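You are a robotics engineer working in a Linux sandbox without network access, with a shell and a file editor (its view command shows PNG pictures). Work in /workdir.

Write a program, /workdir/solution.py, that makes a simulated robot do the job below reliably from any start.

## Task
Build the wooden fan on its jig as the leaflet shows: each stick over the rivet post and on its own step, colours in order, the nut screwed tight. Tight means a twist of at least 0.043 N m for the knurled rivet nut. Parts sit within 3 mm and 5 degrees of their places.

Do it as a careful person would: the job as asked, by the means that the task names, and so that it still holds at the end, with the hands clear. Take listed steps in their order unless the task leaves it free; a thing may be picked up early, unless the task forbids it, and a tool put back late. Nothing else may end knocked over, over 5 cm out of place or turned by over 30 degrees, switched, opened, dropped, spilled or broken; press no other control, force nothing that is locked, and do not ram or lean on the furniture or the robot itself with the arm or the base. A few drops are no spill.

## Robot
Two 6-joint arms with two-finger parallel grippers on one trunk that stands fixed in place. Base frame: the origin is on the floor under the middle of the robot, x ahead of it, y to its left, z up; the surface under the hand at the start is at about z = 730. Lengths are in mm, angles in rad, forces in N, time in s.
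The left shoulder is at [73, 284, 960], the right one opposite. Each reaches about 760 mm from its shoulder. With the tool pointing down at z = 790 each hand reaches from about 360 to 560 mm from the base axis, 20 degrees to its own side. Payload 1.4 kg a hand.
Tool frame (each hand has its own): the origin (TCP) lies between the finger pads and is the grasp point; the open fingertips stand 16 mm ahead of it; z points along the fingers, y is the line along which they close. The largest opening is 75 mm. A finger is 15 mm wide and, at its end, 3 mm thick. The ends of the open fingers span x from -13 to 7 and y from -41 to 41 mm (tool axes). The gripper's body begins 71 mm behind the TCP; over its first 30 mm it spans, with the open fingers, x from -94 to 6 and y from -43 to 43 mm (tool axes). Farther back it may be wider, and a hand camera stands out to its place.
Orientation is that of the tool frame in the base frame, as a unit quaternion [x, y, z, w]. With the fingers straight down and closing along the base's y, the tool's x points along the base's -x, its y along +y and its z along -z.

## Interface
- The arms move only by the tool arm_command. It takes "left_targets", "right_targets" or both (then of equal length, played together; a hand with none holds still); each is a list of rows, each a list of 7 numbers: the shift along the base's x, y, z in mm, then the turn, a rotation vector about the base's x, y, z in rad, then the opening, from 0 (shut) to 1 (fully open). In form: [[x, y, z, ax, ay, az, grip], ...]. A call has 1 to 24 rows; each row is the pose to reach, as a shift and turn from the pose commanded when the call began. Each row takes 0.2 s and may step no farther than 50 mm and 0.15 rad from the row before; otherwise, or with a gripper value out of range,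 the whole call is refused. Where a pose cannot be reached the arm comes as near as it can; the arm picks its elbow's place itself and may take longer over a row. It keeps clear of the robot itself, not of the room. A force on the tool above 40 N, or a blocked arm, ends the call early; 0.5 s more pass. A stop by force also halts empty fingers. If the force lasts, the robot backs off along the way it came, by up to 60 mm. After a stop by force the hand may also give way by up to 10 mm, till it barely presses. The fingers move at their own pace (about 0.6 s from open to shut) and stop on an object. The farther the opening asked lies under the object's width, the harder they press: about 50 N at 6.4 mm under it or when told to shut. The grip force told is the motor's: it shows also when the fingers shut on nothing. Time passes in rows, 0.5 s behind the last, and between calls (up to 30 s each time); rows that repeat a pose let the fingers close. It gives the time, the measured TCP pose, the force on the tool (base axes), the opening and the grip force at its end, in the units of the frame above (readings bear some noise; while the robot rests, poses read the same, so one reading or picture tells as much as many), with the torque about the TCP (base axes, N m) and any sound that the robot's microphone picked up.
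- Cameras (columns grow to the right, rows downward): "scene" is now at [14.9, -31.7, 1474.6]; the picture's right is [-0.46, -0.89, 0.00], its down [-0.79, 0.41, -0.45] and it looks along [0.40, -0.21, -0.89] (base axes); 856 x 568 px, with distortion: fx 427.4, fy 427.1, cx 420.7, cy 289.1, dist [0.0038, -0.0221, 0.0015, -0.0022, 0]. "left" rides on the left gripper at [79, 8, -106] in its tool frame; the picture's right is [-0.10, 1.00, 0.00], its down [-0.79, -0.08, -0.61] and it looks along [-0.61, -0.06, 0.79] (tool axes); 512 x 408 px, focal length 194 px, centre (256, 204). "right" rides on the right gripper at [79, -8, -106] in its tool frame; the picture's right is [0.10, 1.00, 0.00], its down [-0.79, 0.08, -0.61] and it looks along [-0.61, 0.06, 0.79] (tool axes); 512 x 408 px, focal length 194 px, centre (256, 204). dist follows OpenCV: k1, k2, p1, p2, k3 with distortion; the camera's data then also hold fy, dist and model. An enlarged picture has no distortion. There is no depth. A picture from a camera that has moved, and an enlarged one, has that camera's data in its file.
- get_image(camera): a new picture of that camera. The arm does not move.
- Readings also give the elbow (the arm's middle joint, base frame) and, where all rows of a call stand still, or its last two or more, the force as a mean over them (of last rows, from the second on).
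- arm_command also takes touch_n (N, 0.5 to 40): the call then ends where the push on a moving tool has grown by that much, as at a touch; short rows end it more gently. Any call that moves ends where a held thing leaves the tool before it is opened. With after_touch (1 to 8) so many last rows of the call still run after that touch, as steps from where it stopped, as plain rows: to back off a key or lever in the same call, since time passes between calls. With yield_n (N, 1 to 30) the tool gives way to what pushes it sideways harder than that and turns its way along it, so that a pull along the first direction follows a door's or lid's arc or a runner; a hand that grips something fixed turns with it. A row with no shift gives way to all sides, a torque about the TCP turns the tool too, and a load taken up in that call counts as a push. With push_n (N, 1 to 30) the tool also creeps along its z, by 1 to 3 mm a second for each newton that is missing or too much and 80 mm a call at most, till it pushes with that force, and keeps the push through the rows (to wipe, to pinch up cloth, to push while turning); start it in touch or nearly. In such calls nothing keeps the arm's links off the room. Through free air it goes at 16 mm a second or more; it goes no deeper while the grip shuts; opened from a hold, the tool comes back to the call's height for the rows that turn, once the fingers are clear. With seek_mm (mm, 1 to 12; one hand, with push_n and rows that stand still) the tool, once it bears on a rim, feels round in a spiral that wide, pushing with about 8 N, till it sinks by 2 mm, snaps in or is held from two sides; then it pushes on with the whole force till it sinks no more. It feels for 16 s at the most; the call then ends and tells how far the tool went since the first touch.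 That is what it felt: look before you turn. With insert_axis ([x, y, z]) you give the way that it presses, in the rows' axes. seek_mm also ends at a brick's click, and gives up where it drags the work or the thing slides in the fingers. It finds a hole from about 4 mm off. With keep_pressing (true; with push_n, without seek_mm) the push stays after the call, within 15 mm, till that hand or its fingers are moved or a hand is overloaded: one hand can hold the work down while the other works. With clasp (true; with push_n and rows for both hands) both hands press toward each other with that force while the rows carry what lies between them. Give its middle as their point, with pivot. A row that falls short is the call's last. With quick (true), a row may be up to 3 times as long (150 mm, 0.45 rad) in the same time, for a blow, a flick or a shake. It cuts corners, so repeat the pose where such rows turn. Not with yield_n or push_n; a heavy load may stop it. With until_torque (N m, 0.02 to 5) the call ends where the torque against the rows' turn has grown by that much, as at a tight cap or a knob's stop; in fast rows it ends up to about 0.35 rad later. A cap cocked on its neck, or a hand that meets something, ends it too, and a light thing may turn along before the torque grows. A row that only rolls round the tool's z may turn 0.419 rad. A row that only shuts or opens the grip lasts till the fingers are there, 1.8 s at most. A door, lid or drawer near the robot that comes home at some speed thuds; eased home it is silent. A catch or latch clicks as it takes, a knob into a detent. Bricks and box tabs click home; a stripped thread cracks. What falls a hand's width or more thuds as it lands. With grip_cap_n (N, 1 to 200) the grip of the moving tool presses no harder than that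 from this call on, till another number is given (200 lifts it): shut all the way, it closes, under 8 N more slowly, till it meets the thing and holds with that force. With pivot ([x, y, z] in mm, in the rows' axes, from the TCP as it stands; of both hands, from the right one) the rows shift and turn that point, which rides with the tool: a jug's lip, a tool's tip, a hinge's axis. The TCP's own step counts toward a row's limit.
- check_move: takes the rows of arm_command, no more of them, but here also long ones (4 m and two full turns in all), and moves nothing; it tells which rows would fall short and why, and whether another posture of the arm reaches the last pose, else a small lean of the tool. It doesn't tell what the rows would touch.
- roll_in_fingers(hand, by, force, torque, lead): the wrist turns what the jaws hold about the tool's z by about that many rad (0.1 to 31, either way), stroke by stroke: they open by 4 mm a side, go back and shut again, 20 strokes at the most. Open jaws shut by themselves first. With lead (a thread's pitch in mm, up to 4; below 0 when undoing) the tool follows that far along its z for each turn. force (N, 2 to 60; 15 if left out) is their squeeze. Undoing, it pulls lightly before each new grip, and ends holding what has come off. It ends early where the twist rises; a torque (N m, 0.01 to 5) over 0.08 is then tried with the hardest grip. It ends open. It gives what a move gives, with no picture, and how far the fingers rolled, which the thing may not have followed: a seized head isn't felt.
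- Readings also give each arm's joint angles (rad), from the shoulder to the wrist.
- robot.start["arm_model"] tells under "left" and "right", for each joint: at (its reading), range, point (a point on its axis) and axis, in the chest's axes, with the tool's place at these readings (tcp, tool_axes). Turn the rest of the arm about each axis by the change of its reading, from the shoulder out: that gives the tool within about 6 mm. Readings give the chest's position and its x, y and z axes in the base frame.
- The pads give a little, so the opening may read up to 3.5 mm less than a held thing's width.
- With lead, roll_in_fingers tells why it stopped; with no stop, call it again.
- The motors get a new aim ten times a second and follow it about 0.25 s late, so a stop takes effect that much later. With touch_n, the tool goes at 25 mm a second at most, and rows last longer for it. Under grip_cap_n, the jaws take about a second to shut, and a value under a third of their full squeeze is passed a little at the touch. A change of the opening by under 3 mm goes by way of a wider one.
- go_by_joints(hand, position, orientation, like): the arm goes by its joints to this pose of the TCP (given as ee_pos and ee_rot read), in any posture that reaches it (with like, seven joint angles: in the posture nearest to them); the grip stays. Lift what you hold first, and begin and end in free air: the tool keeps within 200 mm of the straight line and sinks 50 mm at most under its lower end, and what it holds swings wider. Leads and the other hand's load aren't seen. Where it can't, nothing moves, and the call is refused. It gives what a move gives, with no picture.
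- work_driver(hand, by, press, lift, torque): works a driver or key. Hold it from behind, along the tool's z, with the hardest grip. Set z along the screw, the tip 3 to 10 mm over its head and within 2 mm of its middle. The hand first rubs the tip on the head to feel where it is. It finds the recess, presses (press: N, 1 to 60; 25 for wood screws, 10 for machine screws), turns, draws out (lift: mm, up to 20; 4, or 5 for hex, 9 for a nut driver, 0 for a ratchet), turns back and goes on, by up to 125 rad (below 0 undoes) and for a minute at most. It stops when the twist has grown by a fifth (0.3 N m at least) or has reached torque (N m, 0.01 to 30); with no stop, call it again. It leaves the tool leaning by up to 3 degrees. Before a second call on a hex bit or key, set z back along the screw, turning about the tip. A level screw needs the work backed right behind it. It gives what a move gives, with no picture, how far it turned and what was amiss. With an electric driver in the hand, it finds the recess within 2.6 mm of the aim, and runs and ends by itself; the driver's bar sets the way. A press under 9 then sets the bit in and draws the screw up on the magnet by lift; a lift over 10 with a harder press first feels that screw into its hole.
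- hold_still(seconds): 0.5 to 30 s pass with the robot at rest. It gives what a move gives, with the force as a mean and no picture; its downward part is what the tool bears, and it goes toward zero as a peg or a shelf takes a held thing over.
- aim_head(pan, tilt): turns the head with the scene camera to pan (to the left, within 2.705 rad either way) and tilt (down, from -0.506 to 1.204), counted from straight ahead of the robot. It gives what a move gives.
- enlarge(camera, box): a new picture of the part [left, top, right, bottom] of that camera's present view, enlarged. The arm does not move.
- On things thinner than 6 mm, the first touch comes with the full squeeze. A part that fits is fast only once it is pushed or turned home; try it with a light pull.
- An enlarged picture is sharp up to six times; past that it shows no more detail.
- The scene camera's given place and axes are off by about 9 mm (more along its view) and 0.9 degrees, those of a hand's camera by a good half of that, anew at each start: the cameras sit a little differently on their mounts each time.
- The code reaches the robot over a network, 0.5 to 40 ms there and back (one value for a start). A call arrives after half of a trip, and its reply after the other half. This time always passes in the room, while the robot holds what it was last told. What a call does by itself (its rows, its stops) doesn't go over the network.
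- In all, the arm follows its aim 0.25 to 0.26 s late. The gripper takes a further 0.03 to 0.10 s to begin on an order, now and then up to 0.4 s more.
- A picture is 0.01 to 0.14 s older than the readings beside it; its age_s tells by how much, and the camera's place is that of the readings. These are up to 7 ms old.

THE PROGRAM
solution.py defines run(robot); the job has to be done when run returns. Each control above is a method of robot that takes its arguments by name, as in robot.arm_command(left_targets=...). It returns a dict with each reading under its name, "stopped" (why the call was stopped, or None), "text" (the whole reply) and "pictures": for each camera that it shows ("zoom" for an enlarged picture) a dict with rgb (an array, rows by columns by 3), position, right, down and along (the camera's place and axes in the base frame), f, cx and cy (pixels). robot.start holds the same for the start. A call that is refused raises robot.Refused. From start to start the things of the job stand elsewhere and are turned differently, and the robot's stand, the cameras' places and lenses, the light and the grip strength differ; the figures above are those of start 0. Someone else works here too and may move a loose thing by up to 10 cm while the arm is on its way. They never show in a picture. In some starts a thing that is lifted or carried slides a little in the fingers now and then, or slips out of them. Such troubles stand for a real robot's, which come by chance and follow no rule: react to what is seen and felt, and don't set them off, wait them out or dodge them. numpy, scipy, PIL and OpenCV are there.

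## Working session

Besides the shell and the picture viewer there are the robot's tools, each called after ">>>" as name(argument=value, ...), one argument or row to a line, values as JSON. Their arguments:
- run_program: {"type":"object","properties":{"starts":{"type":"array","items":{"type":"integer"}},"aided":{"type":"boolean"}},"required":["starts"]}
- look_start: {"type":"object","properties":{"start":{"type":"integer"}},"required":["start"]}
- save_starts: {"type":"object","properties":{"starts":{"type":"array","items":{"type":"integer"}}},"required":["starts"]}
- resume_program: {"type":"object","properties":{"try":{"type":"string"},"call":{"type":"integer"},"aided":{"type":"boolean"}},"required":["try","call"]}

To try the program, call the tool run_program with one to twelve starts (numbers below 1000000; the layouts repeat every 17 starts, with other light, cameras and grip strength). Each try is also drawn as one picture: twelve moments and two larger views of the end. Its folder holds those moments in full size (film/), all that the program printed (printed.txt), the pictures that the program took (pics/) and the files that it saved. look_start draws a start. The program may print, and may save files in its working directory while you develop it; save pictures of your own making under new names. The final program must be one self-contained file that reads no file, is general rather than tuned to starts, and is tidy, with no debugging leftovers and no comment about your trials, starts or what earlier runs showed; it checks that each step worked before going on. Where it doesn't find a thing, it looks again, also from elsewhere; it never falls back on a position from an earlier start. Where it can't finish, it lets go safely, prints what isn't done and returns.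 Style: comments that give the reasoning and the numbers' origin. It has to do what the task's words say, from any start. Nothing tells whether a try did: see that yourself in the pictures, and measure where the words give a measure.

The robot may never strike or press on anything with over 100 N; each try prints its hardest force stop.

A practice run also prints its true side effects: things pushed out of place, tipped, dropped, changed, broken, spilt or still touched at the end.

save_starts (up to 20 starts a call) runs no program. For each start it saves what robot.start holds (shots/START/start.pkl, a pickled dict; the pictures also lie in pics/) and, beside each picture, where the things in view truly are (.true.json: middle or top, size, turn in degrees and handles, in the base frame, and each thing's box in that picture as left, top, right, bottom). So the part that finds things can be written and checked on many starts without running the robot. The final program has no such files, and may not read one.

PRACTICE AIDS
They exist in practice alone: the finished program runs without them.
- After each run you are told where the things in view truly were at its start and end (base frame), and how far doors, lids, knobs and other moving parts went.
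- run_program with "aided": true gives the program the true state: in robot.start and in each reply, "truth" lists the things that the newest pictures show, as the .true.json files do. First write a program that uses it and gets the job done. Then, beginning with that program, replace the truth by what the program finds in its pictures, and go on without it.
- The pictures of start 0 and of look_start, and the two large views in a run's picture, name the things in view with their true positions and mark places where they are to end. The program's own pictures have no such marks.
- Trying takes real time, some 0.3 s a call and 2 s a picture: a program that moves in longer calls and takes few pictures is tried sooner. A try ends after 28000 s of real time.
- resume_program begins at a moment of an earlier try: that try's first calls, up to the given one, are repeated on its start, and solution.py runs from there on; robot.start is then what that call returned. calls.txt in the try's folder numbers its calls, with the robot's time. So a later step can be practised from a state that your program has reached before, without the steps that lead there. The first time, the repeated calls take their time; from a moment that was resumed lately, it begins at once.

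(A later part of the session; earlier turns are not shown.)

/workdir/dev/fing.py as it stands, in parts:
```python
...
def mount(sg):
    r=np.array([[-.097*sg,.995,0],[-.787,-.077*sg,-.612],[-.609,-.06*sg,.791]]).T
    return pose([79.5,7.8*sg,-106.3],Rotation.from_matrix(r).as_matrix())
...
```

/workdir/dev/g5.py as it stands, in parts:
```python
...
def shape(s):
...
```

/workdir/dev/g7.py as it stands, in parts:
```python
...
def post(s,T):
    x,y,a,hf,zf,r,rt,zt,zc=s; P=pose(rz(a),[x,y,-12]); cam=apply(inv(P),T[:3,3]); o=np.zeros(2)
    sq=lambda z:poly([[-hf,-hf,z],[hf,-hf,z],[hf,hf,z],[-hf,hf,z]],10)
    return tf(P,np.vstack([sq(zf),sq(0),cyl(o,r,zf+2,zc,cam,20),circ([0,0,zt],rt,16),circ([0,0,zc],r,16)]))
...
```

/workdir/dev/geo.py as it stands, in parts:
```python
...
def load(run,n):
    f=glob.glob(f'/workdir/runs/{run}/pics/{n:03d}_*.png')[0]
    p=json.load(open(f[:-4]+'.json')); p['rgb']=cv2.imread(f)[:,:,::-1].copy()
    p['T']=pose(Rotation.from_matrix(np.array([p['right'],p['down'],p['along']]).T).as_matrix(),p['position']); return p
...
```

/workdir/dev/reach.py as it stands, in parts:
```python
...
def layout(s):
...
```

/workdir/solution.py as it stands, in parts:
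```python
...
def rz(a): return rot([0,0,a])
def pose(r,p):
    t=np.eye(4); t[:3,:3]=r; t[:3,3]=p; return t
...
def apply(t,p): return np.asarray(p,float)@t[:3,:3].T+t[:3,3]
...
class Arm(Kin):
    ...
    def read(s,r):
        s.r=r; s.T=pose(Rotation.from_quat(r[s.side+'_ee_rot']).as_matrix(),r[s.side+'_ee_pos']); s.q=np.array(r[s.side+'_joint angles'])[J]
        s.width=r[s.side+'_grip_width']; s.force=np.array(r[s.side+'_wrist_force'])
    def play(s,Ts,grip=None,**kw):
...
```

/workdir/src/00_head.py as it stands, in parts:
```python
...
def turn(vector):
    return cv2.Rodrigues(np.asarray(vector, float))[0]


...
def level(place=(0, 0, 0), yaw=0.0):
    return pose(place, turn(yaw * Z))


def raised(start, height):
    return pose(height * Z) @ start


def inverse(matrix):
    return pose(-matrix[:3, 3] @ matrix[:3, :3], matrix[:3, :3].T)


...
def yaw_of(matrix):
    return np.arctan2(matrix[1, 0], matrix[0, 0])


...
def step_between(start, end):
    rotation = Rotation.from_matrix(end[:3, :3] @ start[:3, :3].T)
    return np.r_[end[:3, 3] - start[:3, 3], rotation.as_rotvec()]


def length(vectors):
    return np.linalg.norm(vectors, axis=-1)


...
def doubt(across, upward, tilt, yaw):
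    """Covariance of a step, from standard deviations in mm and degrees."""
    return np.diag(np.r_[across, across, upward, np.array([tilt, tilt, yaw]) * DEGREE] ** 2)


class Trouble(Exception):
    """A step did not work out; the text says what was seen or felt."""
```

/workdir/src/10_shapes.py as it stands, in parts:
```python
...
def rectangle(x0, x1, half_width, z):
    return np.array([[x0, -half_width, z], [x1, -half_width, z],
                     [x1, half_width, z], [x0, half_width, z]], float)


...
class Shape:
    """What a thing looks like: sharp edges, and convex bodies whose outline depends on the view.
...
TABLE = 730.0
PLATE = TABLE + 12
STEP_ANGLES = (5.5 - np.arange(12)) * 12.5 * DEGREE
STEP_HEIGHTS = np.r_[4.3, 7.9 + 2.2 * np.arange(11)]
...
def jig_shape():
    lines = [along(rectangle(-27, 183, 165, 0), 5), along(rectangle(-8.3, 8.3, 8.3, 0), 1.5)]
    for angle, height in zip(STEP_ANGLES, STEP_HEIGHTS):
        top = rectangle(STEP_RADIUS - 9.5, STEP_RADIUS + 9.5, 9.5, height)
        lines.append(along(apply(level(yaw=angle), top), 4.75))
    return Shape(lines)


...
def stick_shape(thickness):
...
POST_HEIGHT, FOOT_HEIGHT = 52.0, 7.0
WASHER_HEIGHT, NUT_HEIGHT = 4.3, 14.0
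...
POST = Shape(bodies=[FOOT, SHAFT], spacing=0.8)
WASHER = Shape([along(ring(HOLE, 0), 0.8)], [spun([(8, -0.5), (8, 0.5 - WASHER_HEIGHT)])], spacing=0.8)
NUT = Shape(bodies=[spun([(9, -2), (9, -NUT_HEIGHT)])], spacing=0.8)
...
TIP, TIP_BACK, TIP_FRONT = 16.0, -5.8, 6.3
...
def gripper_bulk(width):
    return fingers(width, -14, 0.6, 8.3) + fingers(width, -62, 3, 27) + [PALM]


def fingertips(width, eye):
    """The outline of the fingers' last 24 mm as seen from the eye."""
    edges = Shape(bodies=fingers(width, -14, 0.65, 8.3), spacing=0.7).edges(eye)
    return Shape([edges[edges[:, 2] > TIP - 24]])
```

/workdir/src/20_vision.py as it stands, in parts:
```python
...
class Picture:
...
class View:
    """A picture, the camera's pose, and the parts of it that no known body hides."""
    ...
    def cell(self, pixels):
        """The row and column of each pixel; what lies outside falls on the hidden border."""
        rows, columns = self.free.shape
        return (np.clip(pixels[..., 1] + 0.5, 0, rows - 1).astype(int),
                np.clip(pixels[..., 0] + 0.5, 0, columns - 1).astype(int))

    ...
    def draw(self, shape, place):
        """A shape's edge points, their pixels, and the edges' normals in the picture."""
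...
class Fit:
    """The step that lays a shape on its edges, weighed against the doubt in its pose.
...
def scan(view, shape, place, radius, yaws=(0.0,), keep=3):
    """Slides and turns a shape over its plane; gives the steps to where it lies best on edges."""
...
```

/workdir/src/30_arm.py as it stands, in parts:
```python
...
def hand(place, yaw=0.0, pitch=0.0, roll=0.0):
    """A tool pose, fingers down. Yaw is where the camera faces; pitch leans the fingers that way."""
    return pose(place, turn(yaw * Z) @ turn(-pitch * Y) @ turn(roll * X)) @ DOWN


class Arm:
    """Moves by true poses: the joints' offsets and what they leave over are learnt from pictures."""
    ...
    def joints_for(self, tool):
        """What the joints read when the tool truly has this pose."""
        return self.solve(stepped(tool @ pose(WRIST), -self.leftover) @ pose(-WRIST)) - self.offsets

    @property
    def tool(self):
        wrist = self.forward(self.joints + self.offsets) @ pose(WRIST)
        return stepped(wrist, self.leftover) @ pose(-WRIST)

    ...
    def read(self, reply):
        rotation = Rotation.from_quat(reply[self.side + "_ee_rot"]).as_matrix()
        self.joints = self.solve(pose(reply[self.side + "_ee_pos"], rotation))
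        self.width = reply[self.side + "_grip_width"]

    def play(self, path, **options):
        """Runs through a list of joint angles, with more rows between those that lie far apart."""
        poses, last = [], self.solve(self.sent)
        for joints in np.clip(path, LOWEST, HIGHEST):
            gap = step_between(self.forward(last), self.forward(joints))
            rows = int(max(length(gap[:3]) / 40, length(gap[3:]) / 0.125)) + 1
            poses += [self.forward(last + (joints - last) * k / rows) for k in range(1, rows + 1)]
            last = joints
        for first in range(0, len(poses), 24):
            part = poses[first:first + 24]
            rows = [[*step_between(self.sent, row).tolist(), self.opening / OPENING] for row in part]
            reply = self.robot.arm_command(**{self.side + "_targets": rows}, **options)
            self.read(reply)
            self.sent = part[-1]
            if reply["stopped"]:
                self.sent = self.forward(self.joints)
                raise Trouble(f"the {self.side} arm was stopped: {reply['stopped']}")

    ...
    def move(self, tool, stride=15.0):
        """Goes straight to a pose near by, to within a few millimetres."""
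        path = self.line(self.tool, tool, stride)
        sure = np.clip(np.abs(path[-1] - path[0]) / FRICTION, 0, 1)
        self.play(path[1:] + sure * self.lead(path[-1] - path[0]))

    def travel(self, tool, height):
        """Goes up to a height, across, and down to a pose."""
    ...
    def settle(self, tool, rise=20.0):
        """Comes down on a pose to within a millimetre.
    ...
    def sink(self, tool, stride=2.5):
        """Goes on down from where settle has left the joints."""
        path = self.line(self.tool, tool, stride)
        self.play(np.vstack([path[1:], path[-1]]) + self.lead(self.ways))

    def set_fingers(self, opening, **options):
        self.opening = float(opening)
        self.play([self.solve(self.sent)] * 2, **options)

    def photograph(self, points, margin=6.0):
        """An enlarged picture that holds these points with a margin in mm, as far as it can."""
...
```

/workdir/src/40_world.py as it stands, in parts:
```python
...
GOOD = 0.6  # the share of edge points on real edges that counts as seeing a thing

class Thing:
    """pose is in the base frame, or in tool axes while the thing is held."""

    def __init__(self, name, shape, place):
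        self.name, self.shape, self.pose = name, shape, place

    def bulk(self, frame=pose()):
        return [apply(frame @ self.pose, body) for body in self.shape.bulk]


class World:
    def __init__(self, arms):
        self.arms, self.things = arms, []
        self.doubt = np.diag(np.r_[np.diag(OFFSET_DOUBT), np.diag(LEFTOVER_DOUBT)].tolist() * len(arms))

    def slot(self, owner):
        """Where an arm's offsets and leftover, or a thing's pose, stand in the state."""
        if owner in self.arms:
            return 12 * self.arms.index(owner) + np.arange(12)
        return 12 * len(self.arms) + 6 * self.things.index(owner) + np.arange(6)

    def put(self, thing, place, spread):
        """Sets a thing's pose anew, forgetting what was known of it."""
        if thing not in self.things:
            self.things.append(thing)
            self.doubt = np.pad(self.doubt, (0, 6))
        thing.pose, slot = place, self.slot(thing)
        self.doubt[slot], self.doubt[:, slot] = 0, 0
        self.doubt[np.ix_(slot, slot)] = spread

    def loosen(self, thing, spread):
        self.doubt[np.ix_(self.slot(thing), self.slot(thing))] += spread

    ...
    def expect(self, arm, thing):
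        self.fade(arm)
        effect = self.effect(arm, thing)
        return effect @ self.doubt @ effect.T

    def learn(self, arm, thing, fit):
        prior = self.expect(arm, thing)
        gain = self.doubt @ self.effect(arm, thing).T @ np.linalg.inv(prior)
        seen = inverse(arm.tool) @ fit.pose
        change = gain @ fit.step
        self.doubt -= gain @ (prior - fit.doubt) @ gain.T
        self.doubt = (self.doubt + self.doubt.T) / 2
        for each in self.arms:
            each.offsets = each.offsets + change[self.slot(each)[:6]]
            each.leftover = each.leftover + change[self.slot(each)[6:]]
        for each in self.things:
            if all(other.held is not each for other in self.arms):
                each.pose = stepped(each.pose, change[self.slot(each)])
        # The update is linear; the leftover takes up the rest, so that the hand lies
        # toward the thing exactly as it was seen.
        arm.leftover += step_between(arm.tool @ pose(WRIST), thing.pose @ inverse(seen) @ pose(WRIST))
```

```bash
cd /workdir; python3 - <<'E'
s=open('src/40_world.py').read()
a=s.index('class Thing:'); b=s.index('class World:')
s=s[:a]+'''class Thing:
    """pose is in the axes of what carries the thing (an arm or the jig), else in the base frame."""

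    def __init__(self, name, kind):
        self.name, self.kind, self.shape = name, kind, kind.shape
        self.pose, self.carrier = None, None

    @property
    def place(self):
        return self.carrier.place @ self.pose if self.carrier else self.pose

    @property
    def bulk(self):
        return [apply(self.place, body) for body in self.shape.bulk]


'''+s[b:]
s=s.replace("thing.pose, slot = place, self.slot(thing)","thing.pose, thing.carrier, slot = place, None, self.slot(thing)")
s=s.replace("if all(other.held is not each for other in self.arms):","if not each.carrier:")
s=s.replace("arm.tool","arm.place")
open('src/40_world.py','w').write(s)
s=open('src/30_arm.py').read()
s=s.replace("self.tool","self.place").replace('''    def tool(self):
''','''    def place(self):
        """The true pose of the tool."""
''')
open('src/30_arm.py','w').write(s)
E
cat > src/35_kinds.py <<'E'

# ------------------------------------------------------------------------------------------
# The kinds of parts, and how each is held.
# ------------------------------------------------------------------------------------------

class Kind:
    """at and middle: where along x and z the pads bear. ends: how low the fingertips go.

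    folds: in how many turns about z the part fits its place. bottom: the z of its underside.
    """

    def __init__(self, shape, bottom, width=0.0, at=0.0, middle=0.0, ends=0.0, folds=1):
        self.shape, self.bottom, self.width, self.folds = shape, bottom, width, folds
        self.at, self.middle, self.ends = at, middle, ends
        self.corners = np.vstack(shape.bulk)

    def grip(self, yaw=0.0, pitch=0.0, roll=0.0, ends=None):
        """The tool's pose in the part's axes."""
        ends = self.ends if ends is None else ends
        end_width, slope = TIP_FRONT - TIP_BACK, np.tan(max(pitch, 1e-3))
        # A leaning finger meets the part only near the front corner of its end.
        depth = self.middle - ends
        behind = (min(depth / slope, end_width) - depth * slope) / 2
        corner = [-behind, 0, ends + end_width * np.sin(max(-pitch, 0))]
        return (level(self.at * X, yaw) @ pose(self.middle * Z, turn(roll * X)) @ pose(-self.middle * Z)
                @ hand(corner, 0, pitch) @ pose([-TIP_FRONT, 0, -TIP]))


def stick_kind(thickness):
    # Held at its narrow waist, the fingers stay clear of the rack's rail and near the hole.
    return Kind(stick_shape(thickness), -thickness, 11.0, 35.0, -thickness / 2, -thickness - 2.5)


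JIG_KIND = Kind(jig_shape(), TABLE - PLATE)
STICK_KIND, GUARD_KIND = stick_kind(2.2), stick_kind(3.6)
POST_KIND = Kind(POST, 0.0, 5.8, 0.0, POST_HEIGHT - 10, POST_HEIGHT - 17, folds=4)
WASHER_KIND = Kind(WASHER, -WASHER_HEIGHT, 16.0, 0.0, -2.2, -WASHER_HEIGHT - 1, folds=12)
NUT_KIND = Kind(NUT, -NUT_HEIGHT, 18.0, 0.0, -6.0, 3 - NUT_HEIGHT, folds=12)

E
python3 - <<'E'
s=open('/workdir/src/10_shapes.py').read()
s=s.replace("    return Shape(lines)\n","    return Shape(lines, bulk=[rectangle(-27, 183, 165, 0)])\n")
open('/workdir/src/10_shapes.py','w').write(s)
E
cat > src/60_hands.py <<'E'

# ------------------------------------------------------------------------------------------
# Looking, picking up and putting in place.
# ------------------------------------------------------------------------------------------

SOCKET_DEPTH = 7.0
CRUISE = 835.0  # the TCP's height on its way: the fingertips pass 30 mm over the standing post


class Bench:
    def __init__(self, robot):
        self.robot = robot
        self.arms = [Arm(robot, "left"), Arm(robot, "right")]
        self.world = World(self.arms)
        self.jig, self.post = Thing("jig", JIG_KIND), Thing("post", POST_KIND)

    def views(self, arm, pictures, hidden_by=()):
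        bodies = [apply(arm.place, body) for body in gripper_bulk(arm.width)]
        bodies += [body for thing in hidden_by if thing for body in thing.bulk]
        return [View(picture, arm.place @ arm.mount, bodies) for picture in pictures]

    def fitted(self):
        return [thing for thing in self.world.things if thing.carrier is self.jig]

    def calibrate(self, arm):
        """Finds where the camera sits on the hand from where it sees the fingertips."""
        tips = fingertips(arm.width, arm.mount[:3, 3])
        picture = arm.photograph(apply(arm.place, tips.lines[0][:, :3]), 14)
        fit = best_fit([View(picture, arm.mount)], tips, pose(), doubt(5, 5, 0.3, 0.5), 14)
        if fit.quality > 0.75:
            arm.mount = inverse(fit.pose) @ arm.mount
        return fit.quality > 0.75

    def locate(self, arm, thing, pictures, radius=5.0, yaws=(0.0,)):
        """Measures a loose thing near where it is thought to be; tells whether it was there."""
        self.world.loosen(thing, doubt(radius / 4, 0.01, 0.01, 0.2 + np.ptp(yaws) / DEGREE / 4))
        prior = self.world.expect(arm, thing)
        others = [arm.held] + (self.fitted() if thing is self.jig else [])
        radius += 2 * np.sqrt(max(prior[0, 0], prior[1, 1]))
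        fit = best_fit(self.views(arm, pictures, others), thing.shape, thing.pose, prior, radius, yaws)
        if fit.quality >= GOOD:
            self.world.learn(arm, thing, fit)
        return fit.quality >= GOOD

    def measure(self, arm, thing, pictures, prior, radius=3.0, hidden_by=()):
        """Measures a thing on its carrier; the doubt is in the thing's own axes."""
        axes = np.kron(np.eye(2), thing.place[:3, :3])
        fit = best_fit(self.views(arm, pictures, hidden_by), thing.shape, thing.place,
                       axes @ prior @ axes.T, radius)
        if fit.quality >= GOOD:
            thing.pose = inverse(thing.carrier.place) @ fit.pose
        return fit.quality >= GOOD

    def close_up(self, arm, thing, margin):
        corners = thing.kind.corners
        if thing.carrier is arm:
            corners = corners[corners[:, 0] < 40]
        return arm.photograph(apply(thing.place, corners), margin)

    def overview(self, arm):
        return arm.photograph(self.jig.bulk[0], 10)

    def pick(self, arm, thing, grip):
        kind = thing.kind
        arm.opening = kind.width + 19
        arm.travel(raised(thing.pose @ grip, 45), CRUISE)
        yaws = np.arange(-4, 5, 2) * DEGREE if kind.folds < 12 else (0.0,)
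        if not self.locate(arm, thing, [self.close_up(arm, thing, 18)], 8, yaws):
            raise Trouble(f"the {thing.name} is not where it was")
        for _ in range(4):
            arm.settle(thing.pose @ grip)
            if not self.locate(arm, thing, [self.close_up(arm, thing, 8)], 3):
                raise Trouble(f"the {thing.name} is not where it was")
            miss = step_between(thing.pose @ grip, arm.place)
            if length(miss[:2]) < 1.5 and abs(miss[2]) < 0.8:
                break
        held = inverse(arm.place) @ thing.pose
        arm.set_fingers(0)
        if not kind.width - 4.5 < arm.width < kind.width + 2:
            raise Trouble(f"the fingers closed to {arm.width:.1f} mm on the {thing.name}")
        held[1, 3] = 0
        thing.pose, thing.carrier, arm.held = held, arm, thing
        arm.move(raised(arm.place, 25))

    def aim(self, arm, goal):
        """The tool pose that brings the held thing to a pose on the jig."""
        return self.jig.pose @ goal @ inverse(arm.held.pose)

    def survey_hub(self, arm, first=False):
        thing = arm.held
        whole, close = self.overview(arm), self.close_up(arm, thing, 14 if first else 6)
        if not self.locate(arm, self.jig, [whole], 8 if first else 3):
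            raise Trouble("the jig is not where it was")
        prior = doubt(1.0, 0.5, 0.5, 2) if first else doubt(0.3, 0.1, 0.1, 0.5)
        if not self.measure(arm, thing, [close], prior):
            raise Trouble(f"the {thing.name} is not seen in the fingers")
        return close

    def line_up(self, arm, goal, tolerance):
        for _ in range(6):
            arm.settle(self.aim(arm, goal))
            self.survey_hub(arm)
            miss = step_between(self.jig.pose @ goal, arm.held.place)
            if length(miss[:2]) < tolerance and abs(miss[2]) < 1.2 and abs(miss[5]) < 0.8 * DEGREE:
                return

    def let_go(self, arm, goal):
        thing = arm.held
        arm.set_fingers(thing.kind.width + 8)
        thing.pose, thing.carrier, arm.held = goal, self.jig, None
        arm.move(raised(arm.place, 55), 8)

E
cat >> src/20_vision.py <<'E'

def best_fit(views, shape, place, prior, radius, yaws=(0.0,)):
    """The best of the fits that start from the likeliest places within radius."""
    steps, grid = scan(views[0], shape, place, radius, yaws)
    fits = [Fit(views, shape, place, prior, max(1.5, 2 * grid), step) for step in steps]
    return max(fits, key=lambda fit: fit.quality)

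E
cat > dev/wrap.py <<'E'


# ================= development wrapper (not part of the final program) =================
import pickle, time, os, json, traceback
np.set_printoptions(precision=2, suppress=True, linewidth=200)
_LOG = open('log.txt', 'w'); _FITS = []; _STATE = dict(t=0.0, calls=0, pic=0)
def log(*a):
    print(f"[{_STATE['t']:6.1f} c{_STATE['calls']}]", *a, file=_LOG, flush=True)
def dg(s): return np.r_[s[:3], s[3:] / DEGREE]
class _Robot:
    def __init__(s, r): s._r = r; s.start = r.start; s.Refused = r.Refused
    def __getattr__(s, n):
        if n.startswith('__'): raise AttributeError(n)
        def f(**kw):
            r = getattr(s._r, n)(**kw); _STATE['calls'] += 1; _STATE['t'] = r.get('time_s', _STATE['t']); _STATE['last'] = r
            if n not in ('arm_command', 'enlarge', 'get_image') or r.get('stopped') or 'reach' in r['text'] or 'sound' in r['text'] or 'heard' in r['text'] or 'short' in r['text']:
                log('CALL', n, {k: v for k, v in kw.items() if 'targets' not in k}, ' | '.join(l for l in r['text'].split('\n') if not l.startswith(('left_', 'right_', 'chest', 'time_s', 'head'))))
            return r
        return f
def overlay(view, shape, place, label=''):
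    im = (np.clip((view.picture.rgb[:, :, ::-1] / 255) ** .75 * 1.1, 0, 1) * 255).astype(np.uint8).copy()
    px = view.draw(shape, place)[1]; ok = view.free[view.cell(px)] > 0
    for u in px[ok]: cv2.circle(im, (int(round(u[0])), int(round(u[1]))), 0 if view.picture.focal < 300 else 1, (255, 0, 255), -1)
    cv2.putText(im, label, (4, 400), 0, .5, (0, 0, 255), 1, cv2.LINE_AA); return im
_best_fit = best_fit
def best_fit(views, shape, place, prior, radius, yaws=(0.0,), *a, **kw):
    t = time.process_time(); fit = _best_fit(views, shape, place, prior, radius, yaws, *a, **kw); n = len(_FITS)
    name = {id(k.shape): s for s, k in globals().items() if isinstance(k, Kind)}.get(id(shape), 'other').replace('_KIND', '')
    log(f'  fit{n} {name} q={fit.quality:.2f} n={fit.count} r={radius:.0f}', dg(fit.step), f'{time.process_time() - t:.2f}s')
    _FITS.append(dict(name=name, shape=None if name != 'other' else shape.lines, place=place, prior=prior, radius=radius, yaws=yaws, step=fit.step, q=fit.quality,
                      views=[(v.picture.number, v.camera, np.packbits(v.free)) for v in views]))
    return fit
_pic_init = Picture.__init__
def _pi(s, data):
    _pic_init(s, data); s.number = _STATE['calls']
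Picture.__init__ = _pi
def _traced(cls, name, after=None):
    f = getattr(cls, name)
    def g(s, *a, **kw):
        if not after: log(name, *[getattr(x, 'name', getattr(x, 'side', '')) for x in a])
        r = f(s, *a, **kw)
        if after: after(s, a, r)
        return r
    setattr(cls, name, g)
_traced(Arm, 'settle', lambda s, a, r: log('  settle miss(read)', dg(step_between(a[0], s.place)), 'dq', (s.joints - s.joints_for(a[0])) * 1e3, s.ways))
_traced(Arm, 'sink', lambda s, a, r: log('  sink miss(read)', dg(step_between(a[0], s.place)), 'F', _STATE['last'][s.side + '_wrist_force']))
_traced(Arm, 'set_fingers', lambda s, a, r: log('  fingers', a[0], '->', s.width, _STATE['last'][s.side + '_gripper_force']))
_traced(World, 'learn', lambda s, a, r: log('    learn', a[1].name, a[1].pose[:3, 3], round(yaw_of(a[1].pose) / DEGREE, 1), 'off', a[0].offsets / DEGREE, 'left', dg(a[0].leftover)))
_trouble = Trouble.__init__
Trouble.__init__ = lambda s, *a: (log('TROUBLE', *a), _trouble(s, *a))[1]
for _n in ('pick', 'let_go'):
    if hasattr(Bench, _n): _traced(Bench, _n)
def checkpoint(job, tag):
    import copy
    state = dict(arms=[{k: v for k, v in a.__dict__.items() if k not in ('robot', 'lens', 'held')} | dict(held=a.held and job.world.things.index(a.held)) for a in job.arms], doubt=job.world.doubt,
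                 things=[(t.name, [s for s, k in globals().items() if k is t.kind][0], t.pose, getattr(t.carrier, 'side', t.carrier and 'jig')) for t in job.world.things])
    pickle.dump(state, open(f"ck_{_STATE['calls']}.pkl", 'wb')); log('CHECKPOINT', tag)
def restore(job, path):
    state = pickle.load(open(path, 'rb')); job.world.doubt = state['doubt']; job.world.things = []
    for name, kind, p, c in state['things']:
        t = {'jig': job.jig, 'post': job.post}.get(name) or Thing(name, globals()[kind]); t.pose = p
        t.carrier = {'left': job.arms[0], 'right': job.arms[1], 'jig': job.jig, None: None}[c]; job.world.things.append(t)
    for a, d in zip(job.arms, state['arms']):
        a.__dict__.update(d); a.held = None if d['held'] is None else job.world.things[d['held']]
_run = globals().get('run')
def run(robot):
    try: (globals().get('main') or _run)(_Robot(robot))
    except Exception: log(traceback.format_exc()); print(traceback.format_exc()[-400:])
    finally: pickle.dump(_FITS, open('fits.pkl', 'wb'))
E
cat > dev/x1.py <<'E'

def seed(job):
    """truth from the saved starts, for experiments"""
    s = [n for n in range(17) if abs(np.array(pickle.load(open(f'/workdir/shots/{n}/start.pkl', 'rb'))['left_ee_pos']) - job.robot.start['left_ee_pos']).max() < 4]
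    th = pickle.load(open('/workdir/my/layouts.pkl', 'rb'))[s[0]]; things = []
    for name, place in th:
        t = {'jig': job.jig, 'post': job.post}.get(name) or Thing(name, dict(washer=WASHER_KIND, nut=NUT_KIND, guard=GUARD_KIND).get(name, STICK_KIND))
        job.world.put(t, place, doubt(3, .3, .1, 1.5)); things.append(t)
    return things
def thread(job, A, goal, hover=2.0, drop=1.0):
    t = A.held; tipz = POST_HEIGHT - SOCKET_DEPTH
    up = goal.copy(); up[2, 3] = tipz + hover - t.kind.bottom
    A.travel(job.aim(A, raised(up @ pose(22 * X), 12)), CRUISE)
    job.survey_hub(A, True)
    job.measure(A, job.post, [job.close_up(A, job.post, 6)], doubt(.5, .3, 1, 1), hidden_by=[t]); log('post', dg(step_between(pose(), job.post.pose)))
    up[:2, 3] = apply(job.post.pose, POST_HEIGHT * Z)[:2]
    log('in hand', dg(step_between(t.pose, inverse(t.grip))))
    job.line_up(A, up, .7); log('hover miss', dg(step_between(job.jig.pose @ up, t.place)))
    low = raised(up, -14); A.sink(job.aim(A, low), 1.5); job.survey_hub(A); log('threaded', dg(step_between(job.jig.pose @ low, t.place)))
    low = raised(goal, drop); A.sink(job.aim(A, low)); job.survey_hub(A); log('down', dg(step_between(job.jig.pose @ low, t.place)))
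    job.let_go(A, goal)
    job.locate(A, job.jig, [job.overview(A)]); job.measure(A, t, [job.close_up(A, t, 8)], doubt(1, 1, 1, 1), hidden_by=[job.post]); log('RESULT', dg(step_between(goal, t.pose)))
def main(robot):
    job = Bench(robot); things = seed(job); L, A = job.arms
    L.travel(hand([250, 330, 960]), 950)
    A.travel(hand([340, -225, 930]), 930); log('cal', job.calibrate(A))
    for p, yaw in (([340, -225, 930], 0), ([350, -150, 880], -.5), ([370, -290, 860], .6)):
        A.travel(hand(p, yaw), 850); job.locate(A, job.jig, [job.overview(A)], 10, np.arange(-6, 7, 2) * DEGREE)
    def go(t, grip):
        t.grip = grip; job.pick(A, t, grip)
    checkpoint(job, 'seen')
    go(job.post, POST_KIND.grip(30 * DEGREE))
    goal = pose(-SOCKET_DEPTH * Z)
    A.travel(job.aim(A, raised(goal, 30)), CRUISE + 20); job.survey_hub(A, True); log('in hand', dg(step_between(job.post.pose, inverse(job.post.grip))))
    job.line_up(A, raised(goal, SOCKET_DEPTH + 2), .5); log('hover miss', dg(step_between(job.jig.pose @ raised(goal, 9), job.post.place)))
    A.sink(job.aim(A, raised(goal, -3)), 1.2); job.locate(A, job.jig, [job.overview(A)]); job.close_up(A, job.post, 6); log('down', dg(step_between(job.jig.pose @ goal, job.post.place)))
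    job.let_go(A, goal); job.locate(A, job.jig, [job.overview(A)])
    job.measure(A, job.post, [job.close_up(A, job.post, 6)], doubt(.5, 3, 1, 1)); log('post', dg(step_between(pose(), job.post.pose)))
    checkpoint(job, 'post')
    w = min((t for t in things if t.name == 'washer'), key=lambda t: t.pose[1, 3]); go(w, WASHER_KIND.grip(45 * DEGREE))
    thread(job, A, level(WASHER_HEIGHT * Z, -45 * DEGREE)); checkpoint(job, 'washer')
    for k, c in enumerate(('guard', 'red', 'orange', 'yellow')):
        t = min((t for t in things if t.name == c), key=lambda t: t.pose[1, 3]); go(t, t.kind.grip())
        thread(job, A, level((STEP_HEIGHTS[k] - t.kind.bottom) * Z, STEP_ANGLES[k]), drop=3); checkpoint(job, c)
E
cat > dev/build.sh <<'E'
#!/bin/bash
# build.sh [dev files...]: no args = clean build
cd /workdir; cat src/*.py > solution.py; for f in "$@"; do cat dev/$f.py >> solution.py; done; python3 -m py_compile solution.py
E
chmod +x dev/build.sh
python3 - <<'E'
import sys; sys.path.insert(0,'/workdir/dev')
from reach import *
out=[]
for s in range(17):
    Jg,S,th=layout(s); L=[('jig',Jg)]
    for c,T in S:
        T=T.copy(); T[2,3]=751.6 if c=='G' else 750.2; L.append((dict(o='orange',r='red',b='blue',G='guard',y='yellow',g='green')[c],T))
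    for t in th:
        if 'post' in t['name']: L.append(('post',pose(rz(np.radians(t['yaw'])),[*t['centre'][:2],730])))
        if 'washer' in t['name']: L.append(('washer',pose(rz(np.radians(t['yaw'])),[*t['centre'][:2],752.3])))
    if s==0: L.append(('nut',pose(np.eye(3),[207,-411,744])))
    out.append(L)
pickle.dump(out,open('/workdir/my/layouts.pkl','wb'))
E
dev/build.sh wrap x1
```

```text
(no output)
```

>>> run_program(
  starts=[0],
)

```text
start 0: the program ran to its end; ended at 297 s after 231 calls; force stops 0; side effects: none; picture: runs/010_start0/film.png
truly, at the start (base frame, mm): fan jig middle [395.0, -225.0, 755.0], turned -90.0 degrees; rivet post middle [223.0, -229.0, 756.0], turned 2.0 degrees; pearl washer middle [255.0, 130.0, 750.0], turned -90.0 degrees; pearl washer middle [272.0, -588.0, 750.0], turned -86.0 degrees; fan guard stick middle [443.0, -520.0, 750.0], turned -86.0 degrees; red fan stick middle [347.0, 74.0, 749.0], turned -90.0 degrees; orange fan stick middle [318.0, -529.0, 749.0], turned -86.0 degrees; yellow fan stick middle [473.0, 74.0, 749.0], turned -90.0 degrees; green fan stick middle [527.0, -513.0, 749.0], turned -86.0 degrees; blue fan stick middle [389.0, 74.0, 749.0], turned -90.0 degrees; blue fan stick middle [360.0, -526.0, 749.0], turned -86.0 degrees; green fan stick middle [515.0, 74.0, 749.0], turned -90.0 degrees; yellow fan stick middle [485.0, -517.0, 749.0], turned -86.0 degrees; orange fan stick middle [305.0, 74.0, 749.0], turned -90.0 degrees; red fan stick middle [401.0, -523.0, 749.0], turned -86.0 degrees; fan guard stick middle [431.0, 74.0, 750.0], turned -90.0 degrees
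truly, at the end (base frame, mm): fan jig middle [395.0, -225.0, 755.0], turned -90.0 degrees; rivet post middle [340.0, -224.0, 745.0], turned -90.0 degrees; pearl washer middle [255.0, 130.0, 750.0], turned -90.0 degrees; pearl washer middle [300.0, -222.0, 744.0], turned -160.0 degrees; fan guard stick middle [340.0, -144.0, 748.0], turned 61.0 degrees; red fan stick middle [347.0, 74.0, 749.0], turned -90.0 degrees; orange fan stick middle [370.0, -168.0, 753.0], turned 40.0 degrees; yellow fan stick middle [473.0, 74.0, 749.0], turned -90.0 degrees; green fan stick middle [527.0, -513.0, 749.0], turned -86.0 degrees; blue fan stick middle [389.0, 74.0, 749.0], turned -90.0 degrees; blue fan stick middle [360.0, -526.0, 749.0], turned -86.0 degrees; green fan stick middle [515.0, 74.0, 749.0], turned -90.0 degrees; yellow fan stick middle [385.0, -183.0, 756.0], turned 31.0 degrees; orange fan stick middle [305.0, 74.0, 749.0], turned -90.0 degrees; red fan stick middle [356.0, -155.0, 751.0], turned 50.0 degrees; fan guard stick middle [431.0, 74.0, 750.0], turned -90.0 degrees
```

```bash
cd /workdir; cut -c1-170 runs/010_start0/log.txt | head -120
```

```text
[   7.2 c3]   fit0 other q=0.97 n=204 r=14 [-6.11  1.21  1.08 -0.12  0.05  0.31] 0.07s
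[   7.2 c3] cal True
[   8.7 c5]   fit1 JIG q=0.84 n=398 r=62 [ 6.46 -2.43 -1.51 -0.27 -2.09  3.6 ] 0.18s
[   8.7 c5]     learn jig [ 313.13 -225.11  741.99] 1.3 off [-0.41  0.74 -0.66  1.69  0.71 -1.83] left [ 1.07  0.18  0.25 -0.01  0.18 -0.03]
[  11.2 c7]   fit2 JIG q=0.88 n=370 r=20 [ 1.1   4.34 -2.43  0.24 -0.15  0.29] 0.15s
[  11.2 c7]     learn jig [ 312.81 -223.38  741.99] 1.7 off [-0.47  0.53 -0.58  1.95  0.65 -1.76] left [ 0.47 -0.47  1.2  -0.15  0.15  0.04]
[  15.1 c9]   fit3 JIG q=0.86 n=366 r=21 [-1.73 -3.83 -1.28 -0.04  0.08 -0.37] 0.17s
[  15.1 c9]     learn jig [ 311.75 -225.1   741.99] 0.5 off [-0.49  0.38 -0.51  2.    0.66 -2.4 ] left [ 0.29  0.64  1.08 -0.   -0.02 -0.1 ]
[  15.1 c9] CHECKPOINT seen
[  15.1 c9] pick right post 
[  17.6 c11]   fit4 POST q=0.89 n=227 r=20 [-4.3   4.05 -0.67 -0.17  0.13  1.11] 0.10s
[  17.6 c11]     learn post [ 221.07 -226.01  729.98] 2.8 off [-0.9   0.48 -0.68  2.01  0.69 -2.33] left [ 0.64 -0.63  0.95  0.11 -0.1  -0.01]
[  21.1 c12]   settle miss(read) [-2.5  -0.26 -1.54 -0.17  0.6   0.23] dq [3.31 8.8  1.61 0.3  2.03 0.7 ] [ 1  1  1 -1  1  1]
[  21.1 c13]   fit5 POST q=0.88 n=227 r=8 [-1.11  0.92 -1.72  0.11  0.25  0.13] 0.04s
[  21.1 c13]     learn post [ 220.85 -225.84  729.96] 2.8 off [-0.93  0.37 -0.6   1.99  0.64 -2.37] left [ 0.66 -0.54  2.24 -0.02 -0.24 -0.01]
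[  24.7 c14]   settle miss(read) [-2.33 -1.44 -1.   -0.01  0.59  0.32] dq [-3.33  4.15  3.74  1.49  4.33  8.87] [ 1  1  1 -1  1  1]
[  24.7 c15]   fit6 POST q=0.85 n=227 r=6 [-0.19  0.   -0.51 -0.09  0.04  0.01] 0.04s
[  24.7 c15]     learn post [ 220.82 -225.65  729.95] 2.8 off [-0.94  0.34 -0.59  1.98  0.65 -2.38] left [ 0.62 -0.59  2.5   0.05 -0.24 -0.01]
[  28.3 c16]   settle miss(read) [-1.71 -0.79 -1.39 -0.01  0.07  0.09] dq [ 0.34  0.96  8.24 -8.    0.33  1.27] [ 1  1  1 -1  1  1]
[  28.3 c17]   fit7 POST q=0.90 n=227 r=6 [-0.1   0.47 -0.4   0.02  0.07  0.05] 0.04s
[  28.3 c17]     learn post [ 220.91 -225.43  729.94] 2.9 off [-0.95  0.32 -0.58  1.97  0.64 -2.38] left [ 0.51 -0.65  2.6   0.02 -0.27 -0.02]
[  31.9 c18]   settle miss(read) [-0.79  0.18 -0.53 -0.12  0.24 -0.1 ] dq [ 1.93  4.57 -1.19  1.31  0.08 -3.73] [ 1  1  1 -1  1  1]
[  31.9 c19]   fit8 POST q=0.88 n=227 r=6 [-0.05 -0.08 -0.24 -0.09  0.1  -0.03] 0.04s
[  31.9 c19]     learn post [ 221.09 -225.28  729.94] 2.9 off [-0.95  0.3  -0.56  1.95  0.65 -2.37] left [ 0.35 -0.65  2.61  0.09 -0.31 -0.01]
[  33.0 c20]   fingers 0 -> 4.2 49.7
[  36.5 c24]   fit9 JIG q=0.85 n=308 r=16 [ 1.95  1.48  0.45  0.   -0.52  0.09] 0.06s
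[  36.5 c24]     learn jig [ 312.43 -226.15  742.04] -0.0 off [-0.96  0.33 -0.56  2.02  0.67 -2.51] left [ 0.35 -0.8   0.75  0.06  0.24 -0.05]
[  36.5 c24]   fit10 POST q=0.87 n=129 r=3 [ 0.16  0.31 -0.08 -0.36 -0.14  0.26] 0.03s
[  36.5 c24] in hand [ 1.12 -0.19  0.5  -0.45  0.11  0.33]
[  40.0 c25]   settle miss(read) [-0.14  0.42  0.37 -0.1  -0.22 -0.04] dq [ 2.88 -3.58  2.87 -2.47 -2.79 -3.55] [ 1  1  1 -1  1  1]
[  40.0 c27]   fit11 JIG q=0.84 n=274 r=7 [-0.58  2.68 -0.82  0.28  0.04  0.54] 0.04s
[  40.0 c27]     learn jig [ 311.99 -225.33  742.03] 0.1 off [-0.99  0.28 -0.52  2.04  0.63 -2.61] left [ 0.53 -1.5   1.25 -0.18  0.16 -0.32]
[  40.0 c27]   fit12 POST q=0.92 n=130 r=3 [ 0.01  0.05  0.02  0.    0.02 -0.15] 0.03s
[  43.6 c28]   settle miss(read) [ 0.7   0.35 -0.42  0.25  0.    0.1 ] dq [-1.69  2.21 -1.62 -1.91  4.23  3.48] [ 1  1  1 -1  1  1]
[  43.6 c30]   fit13 JIG q=0.85 n=268 r=6 [ 0.02 -0.42 -0.02  0.09 -0.   -0.16] 0.04s
[  43.6 c30]     learn jig [ 312.04 -225.77  742.04] 0.0 off [-0.98  0.29 -0.53  2.04  0.61 -2.6 ] left [ 0.45 -0.98  1.08 -0.24  0.14 -0.22]
[  43.6 c30]   fit14 POST q=0.91 n=130 r=3 [-0.02 -0.02  0.02 -0.    0.02 -0.14] 0.03s
[  47.2 c31]   settle miss(read) [ 0.39  1.44  1.04  0.21 -0.11  0.16] dq [ 2.94 -2.99 -1.81  1.83  2.84 -0.08] [ 1  1  1 -1  1  1]
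[  47.2 c33]   fit15 JIG q=0.85 n=270 r=6 [-0.04  0.38 -0.18  0.05 -0.03  0.09] 0.04s
[  47.2 c33]     learn jig [ 311.92 -225.65  742.03] 0.1 off [-0.98  0.29 -0.53  2.06  0.6  -2.61] left [ 0.47 -0.96  1.09 -0.26  0.15 -0.23]
[  47.2 c33]   fit16 POST q=0.91 n=129 r=3 [ 0.   -0.01  0.02 -0.    0.02 -0.07] 0.03s
[  50.9 c34]   settle miss(read) [ 0.56  0.47  0.09 -0.07 -0.03  0.14] dq [ 1.95  1.68 -3.05  1.3  -1.34  0.45] [ 1  1  1 -1  1  1]
[  50.9 c36]   fit17 JIG q=0.86 n=270 r=6 [-0.03  0.52 -0.22  0.06 -0.05  0.12] 0.04s
[  50.9 c36]     learn jig [ 311.75 -225.47  742.03] 0.1 off [-0.99  0.28 -0.53  2.07  0.6  -2.61] left [ 0.52 -0.99  1.11 -0.28  0.18 -0.26]
[  50.9 c36]   fit18 POST q=0.91 n=129 r=3 [-0.03 -0.01  0.02 -0.    0.02 -0.04] 0.03s
[  54.5 c37]   settle miss(read) [ 1.04  0.56 -0.64  0.18 -0.13 -0.01] dq [-0.57  2.55 -1.3  -4.37  2.29  0.43] [ 1  1  1 -1  1  1]
[  54.5 c39]   fit19 JIG q=0.85 n=269 r=6 [ 0.33 -0.24 -0.33 -0.02 -0.03 -0.14] 0.04s
[  54.5 c39]     learn jig [ 311.87 -225.6   742.03] 0.1 off [-0.99  0.28 -0.53  2.08  0.6  -2.61] left [ 0.38 -0.8   1.26 -0.24  0.19 -0.17]
[  54.5 c39]   fit20 POST q=0.91 n=129 r=3 [ 0.01 -0.01  0.02 -0.    0.02 -0.04] 0.03s
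[  58.2 c40]   settle miss(read) [ 0.49  1.07 -0.2   0.04  0.09 -0.24] dq [ 1.57  4.07 -4.92  2.07  1.19 -5.81] [ 1  1  1 -1  1  1]
[  58.2 c42]   fit21 JIG q=0.85 n=270 r=6 [-0.15  0.68 -0.1   0.11  0.02  0.15] 0.04s
[  58.2 c42]     learn jig [ 311.8  -225.41  742.03] 0.1 off [-0.99  0.27 -0.53  2.09  0.59 -2.63] left [ 0.37 -0.83  1.19 -0.3   0.15 -0.22]
[  58.2 c42]   fit22 POST q=0.91 n=129 r=3 [-0.02 -0.01  0.02 -0.01  0.01 -0.02] 0.04s
[  58.2 c42] hover miss [ 0.6   0.59 -0.25 -0.05  0.06 -0.4 ]
[  61.0 c43]   sink miss(read) [-0.78 -0.44  7.76 -0.21  0.25 -0.14] F [0.1, 1.0, 9.0]
[  61.0 c44]   fit23 JIG q=0.85 n=267 r=9 [ 0.38 -0.29 -0.62 -0.06 -0.06 -0.07] 0.04s
[  61.0 c44]     learn jig [ 311.89 -225.5   742.03] 0.1 off [-0.99  0.25 -0.52  2.1   0.6  -2.62] left [ 0.29 -0.72  1.58 -0.22  0.19 -0.16]
[  61.0 c45] down [-1.34 -0.13  5.21 -0.12  0.29 -0.05]
[  61.0 c45] let_go right 
[  62.3 c46]   fingers 13.8 -> 14.3 0.1
[  64.2 c48]   fit24 JIG q=0.85 n=284 r=10 [-0.6  -0.69  1.75 -0.11  0.04 -0.12] 0.04s
[  64.2 c48]     learn jig [ 311.29 -225.78  742.03] 0.1 off [-0.99  0.21 -0.38  1.99  0.61 -2.58] left [ 0.37 -0.4  -0.26 -0.07  0.11 -0.05]
[  64.2 c49]   fit25 POST q=0.39 n=227 r=3 [ 0.8   0.09  6.12 -0.47 -0.34  0.03] 0.04s
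[  64.2 c49] post [-0. -0. -7.  0.  0.  0.]
[  64.2 c49] CHECKPOINT post
[  64.2 c49] pick right washer 
[  68.0 c51]   fit26 WASHER q=0.93 n=95 r=20 [-11.51  -8.09  -1.27  -0.26   0.46  -0.62] 0.04s
[  68.0 c51]     learn washer [ 267.84 -590.83  752.28] -86.1 off [-0.16  0.13 -0.36  2.04  0.71 -2.78] left [ 1.31  0.81  1.01  0.18 -0.35 -0.1 ]
[  71.4 c52]   settle miss(read) [-1.38 -0.3   2.01 -0.18 -0.02 -0.11] dq [-2.77 -8.64  5.79  0.01 -1.58  0.85] [ 1  1  1 -1  1  1]
[  71.4 c53]   fit27 WASHER q=0.92 n=95 r=7 [-0.67  0.66  0.27  0.17 -0.03 -0.41] 0.03s
[  71.4 c53]     learn washer [ 267.57 -590.73  752.28] -86.3 off [-0.09  0.15 -0.38  2.03  0.69 -2.67] left [ 1.14  0.46  0.58 -0.   -0.24 -0.05]
[  75.0 c54]   settle miss(read) [-1.03 -0.5   2.45 -0.15  0.13  0.07] dq [-1.24 -6.79  0.64  5.42 -3.47  2.54] [ 1  1  1 -1  1  1]
[  75.0 c55]   fit28 WASHER q=0.96 n=95 r=6 [-0.12 -0.11  0.12  0.07  0.02 -0.45] 0.03s
[  75.0 c55]     learn washer [ 267.63 -590.91  752.28] -86.5 off [-0.05  0.14 -0.36  2.01  0.68 -2.53] left [ 1.02  0.48  0.44 -0.06 -0.23 -0.  ]
[  78.6 c56]   settle miss(read) [-0.41  0.95  0.55  0.18  0.25  0.05] dq [ 1.39 -0.04 -1.46  6.61 -1.65 -0.48] [ 1  1  1 -1  1  1]
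[  78.6 c57]   fit29 WASHER q=0.96 n=95 r=6 [-0.32  0.    0.27  0.15 -0.01 -0.31] 0.03s
[  78.6 c57]     learn washer [ 267.54 -591.17  752.28] -86.7 off [-0.    0.14 -0.35  1.98  0.66 -2.45] left [ 0.97  0.52  0.21 -0.17 -0.2   0.02]
[  79.7 c58]   fingers 0 -> 14.8 50.1
[  84.4 c62]   fit30 JIG q=0.89 n=294 r=17 [ 1.16  0.79 -0.4   0.   -0.43  0.19] 0.05s
[  84.4 c62]     learn jig [ 309.85 -221.01  742.06] 1.3 off [-0.    0.16 -0.38  2.06  0.68 -2.47] left [ 0.47 -0.21  0.02 -0.05  0.3  -0.1 ]
[  84.4 c62]   fit31 WASHER q=0.84 n=57 r=3 [ 0.1   0.16  0.14 -0.06 -0.31 -0.24] 0.03s
[  84.4 c63]   fit32 POST q=0.42 n=227 r=3 [ 0.92 -0.33  0.06  3.35 -0.09  0.62] 0.04s
[  84.4 c63] post [-0. -0. -7.  0.  0.  0.]
[  84.4 c63] in hand [ 0.97 -0.16 -0.1   0.1   0.54 -0.6 ]
[  87.9 c64]   settle miss(read) [-0.96 -0.8  -0.27 -0.17 -0.07 -0.18] dq [-0.45 -3.34  6.08 -3.15 -3.1  -2.66] [ 1  1  1 -1  1  1]
[  87.9 c66]   fit33 JIG q=0.86 n=287 r=7 [-0.59  1.01 -0.62  0.14  0.02  0.03] 0.04s
[  87.9 c66]     learn jig [ 309.54 -220.77  742.05] 1.3 off [-0.    0.15 -0.38  2.07  0.67 -2.48] left [ 0.62 -0.4   0.6  -0.16  0.22 -0.09]
[  87.9 c66]   fit34 WASHER q=0.88 n=57 r=3 [-0.04  0.   -0.01 -0.   -0.01 -0.  ] 0.03s
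[  91.5 c67]   settle miss(read) [ 1.14  0.18 -0.48 -0.06 -0.03  0.26] dq [ 0.89  4.69 -4.58 -0.36 -1.24  3.68] [ 1  1  1 -1  1  1]
[  91.5 c69]   fit35 JIG q=0.89 n=282 r=6 [ 0.1   0.21 -0.45  0.08  0.01  0.07] 0.04s
[  91.5 c69]     learn jig [ 309.61 -220.81  742.05] 1.3 off [-0.    0.14 -0.38  2.08  0.66 -2.48] left [ 0.49 -0.32  0.95 -0.22  0.19 -0.12]
[  91.5 c69]   fit36 WASHER q=0.93 n=57 r=3 [ 0.01  0.02 -0.01  0.   -0.   -0.  ] 0.03s
[  95.2 c70]   settle miss(read) [-0.35 -0.22  0.89  0.11  0.05  0.08] dq [-1.29 -3.1   0.16  3.36  2.02  2.66] [ 1  1  1 -1  1  1]
[  95.2 c72]   fit37 JIG q=0.88 n=284 r=6 [-0.16  0.5  -0.06  0.06 -0.01  0.06] 0.04s
[  95.2 c72]     learn jig [ 309.5  -220.64  742.05] 1.3 off [-0.    0.14 -0.38  2.08  0.66 -2.49] left [ 0.52 -0.39  0.9  -0.25  0.17 -0.13]
[  95.2 c72]   fit38 WASHER q=0.89 n=57 r=3 [ 0.01 -0.   -0.01  0.   -0.    0.  ] 0.03s
[  95.2 c72] hover miss [-0.17 -0.54  0.83  0.07  0.04  0.04]
[  98.0 c73]   sink miss(read) [-0.05  0.33 -1.04  0.07  0.04  0.26] F [-0.6, -0.5, 1.9]
[  98.0 c75]   fit39 JIG q=0.86 n=240 r=7 [ 0.03 -0.09 -0.41  0.07 -0.01  0.04] 0.03s
[  98.0 c75]     learn jig [ 309.44 -220.84  742.05] 1.3 off [-0.    0.13 -0.37  2.09  0.65 -2.49] left [ 0.43 -0.18  1.11 -0.27  0.15 -0.14]
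[  98.0 c75]   fit40 WASHER q=0.89 n=56 r=3 [-0.04  0.02 -0.    0.   -0.01 -0.01] 0.03s
[  98.0 c75] threaded [-0.12  0.68 -0.81  0.04  0.01  0.23]
[ 101.5 c76]   sink miss(read) [-2.19  0.78  8.88  0.01  0.7   0.22] F [-0.6, -1.7, 10.6]
[ 101.5 c78]   fit41 JIG q=0.88 n=194 r=7 [ 0.51  0.11 -1.39 -0.07 -0.1   0.  ] 0.03s
[ 101.5 c78]     learn jig [ 309.29 -220.75  742.04] 1.4 off [-0.    0.07 -0.3   2.08  0.66 -2.48] left [ 0.27 -0.31  2.1  -0.16  0.22 -0.11]
[ 101.5 c78]   fit42 WASHER q=0.93 n=57 r=3 [ 0.03 -0.06 -0.   -0.   -0.01 -0.01] 0.03s
[ 101.5 c78] down [-2.77  0.77 10.04  0.13  0.76  0.23]
[ 101.5 c78] let_go right 
[ 102.7 c79]   fingers 24.0 -> 23.7 0.0
[ 104.6 c81]   fit43 JIG q=0.86 n=275 r=10 [-0.35 -0.9   1.96 -0.06  0.04 -0.19] 0.04s
[ 104.6 c81]     learn jig [ 308.81 -221.31  742.04] 1.3 off [-0.    0.02 -0.18  1.99  0.67 -2.45] left [ 0.27  0.05 -0.21 -0.06  0.13  0.03]
[ 104.6 c82]   fit44 WASHER q=0.50 n=15 r=3 [ 1.92  1.83  1.21  0.21 -0.11  0.05] 0.02s
[ 104.6 c82] RESULT [0. 0. 0. 0. 0. 0.]
[ 104.6 c82] CHECKPOINT washer
[ 104.6 c82] pick right guard 
[ 109.2 c84]   fit45 GUARD q=0.93 n=284 r=19 [-7.92 -0.41  0.99 -0.68  0.33  1.39] 0.12s
[ 109.2 c84]     learn guard [ 433.49 -438.48  751.63] -85.3 off [-0.04  0.25 -0.44  2.05  0.77 -2.98] left [ 1.25 -0.44 -1.26  0.54 -0.27 -0.17]
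[ 112.9 c85]   settle miss(read) [ 1.32 -2.09  2.36 -0.1  -0.41 -0.19] dq [-3.59 -3.76 -4.1   0.71  2.03  0.35] [ 1  1  1 -1  1  1]
[ 112.9 c86]   fit46 GUARD q=0.82 n=260 r=7 [-0.73  2.22 -0.4   0.01 -0.05  0.5 ] 0.04s
[ 112.9 c86]     learn guard [ 433.1  -437.45  751.62] -85.2 off [-0.09  0.25 -0.47  2.09  0.77 -3.05] left [ 1.06 -1.19 -0.64  0.39 -0.16 -0.35]
```

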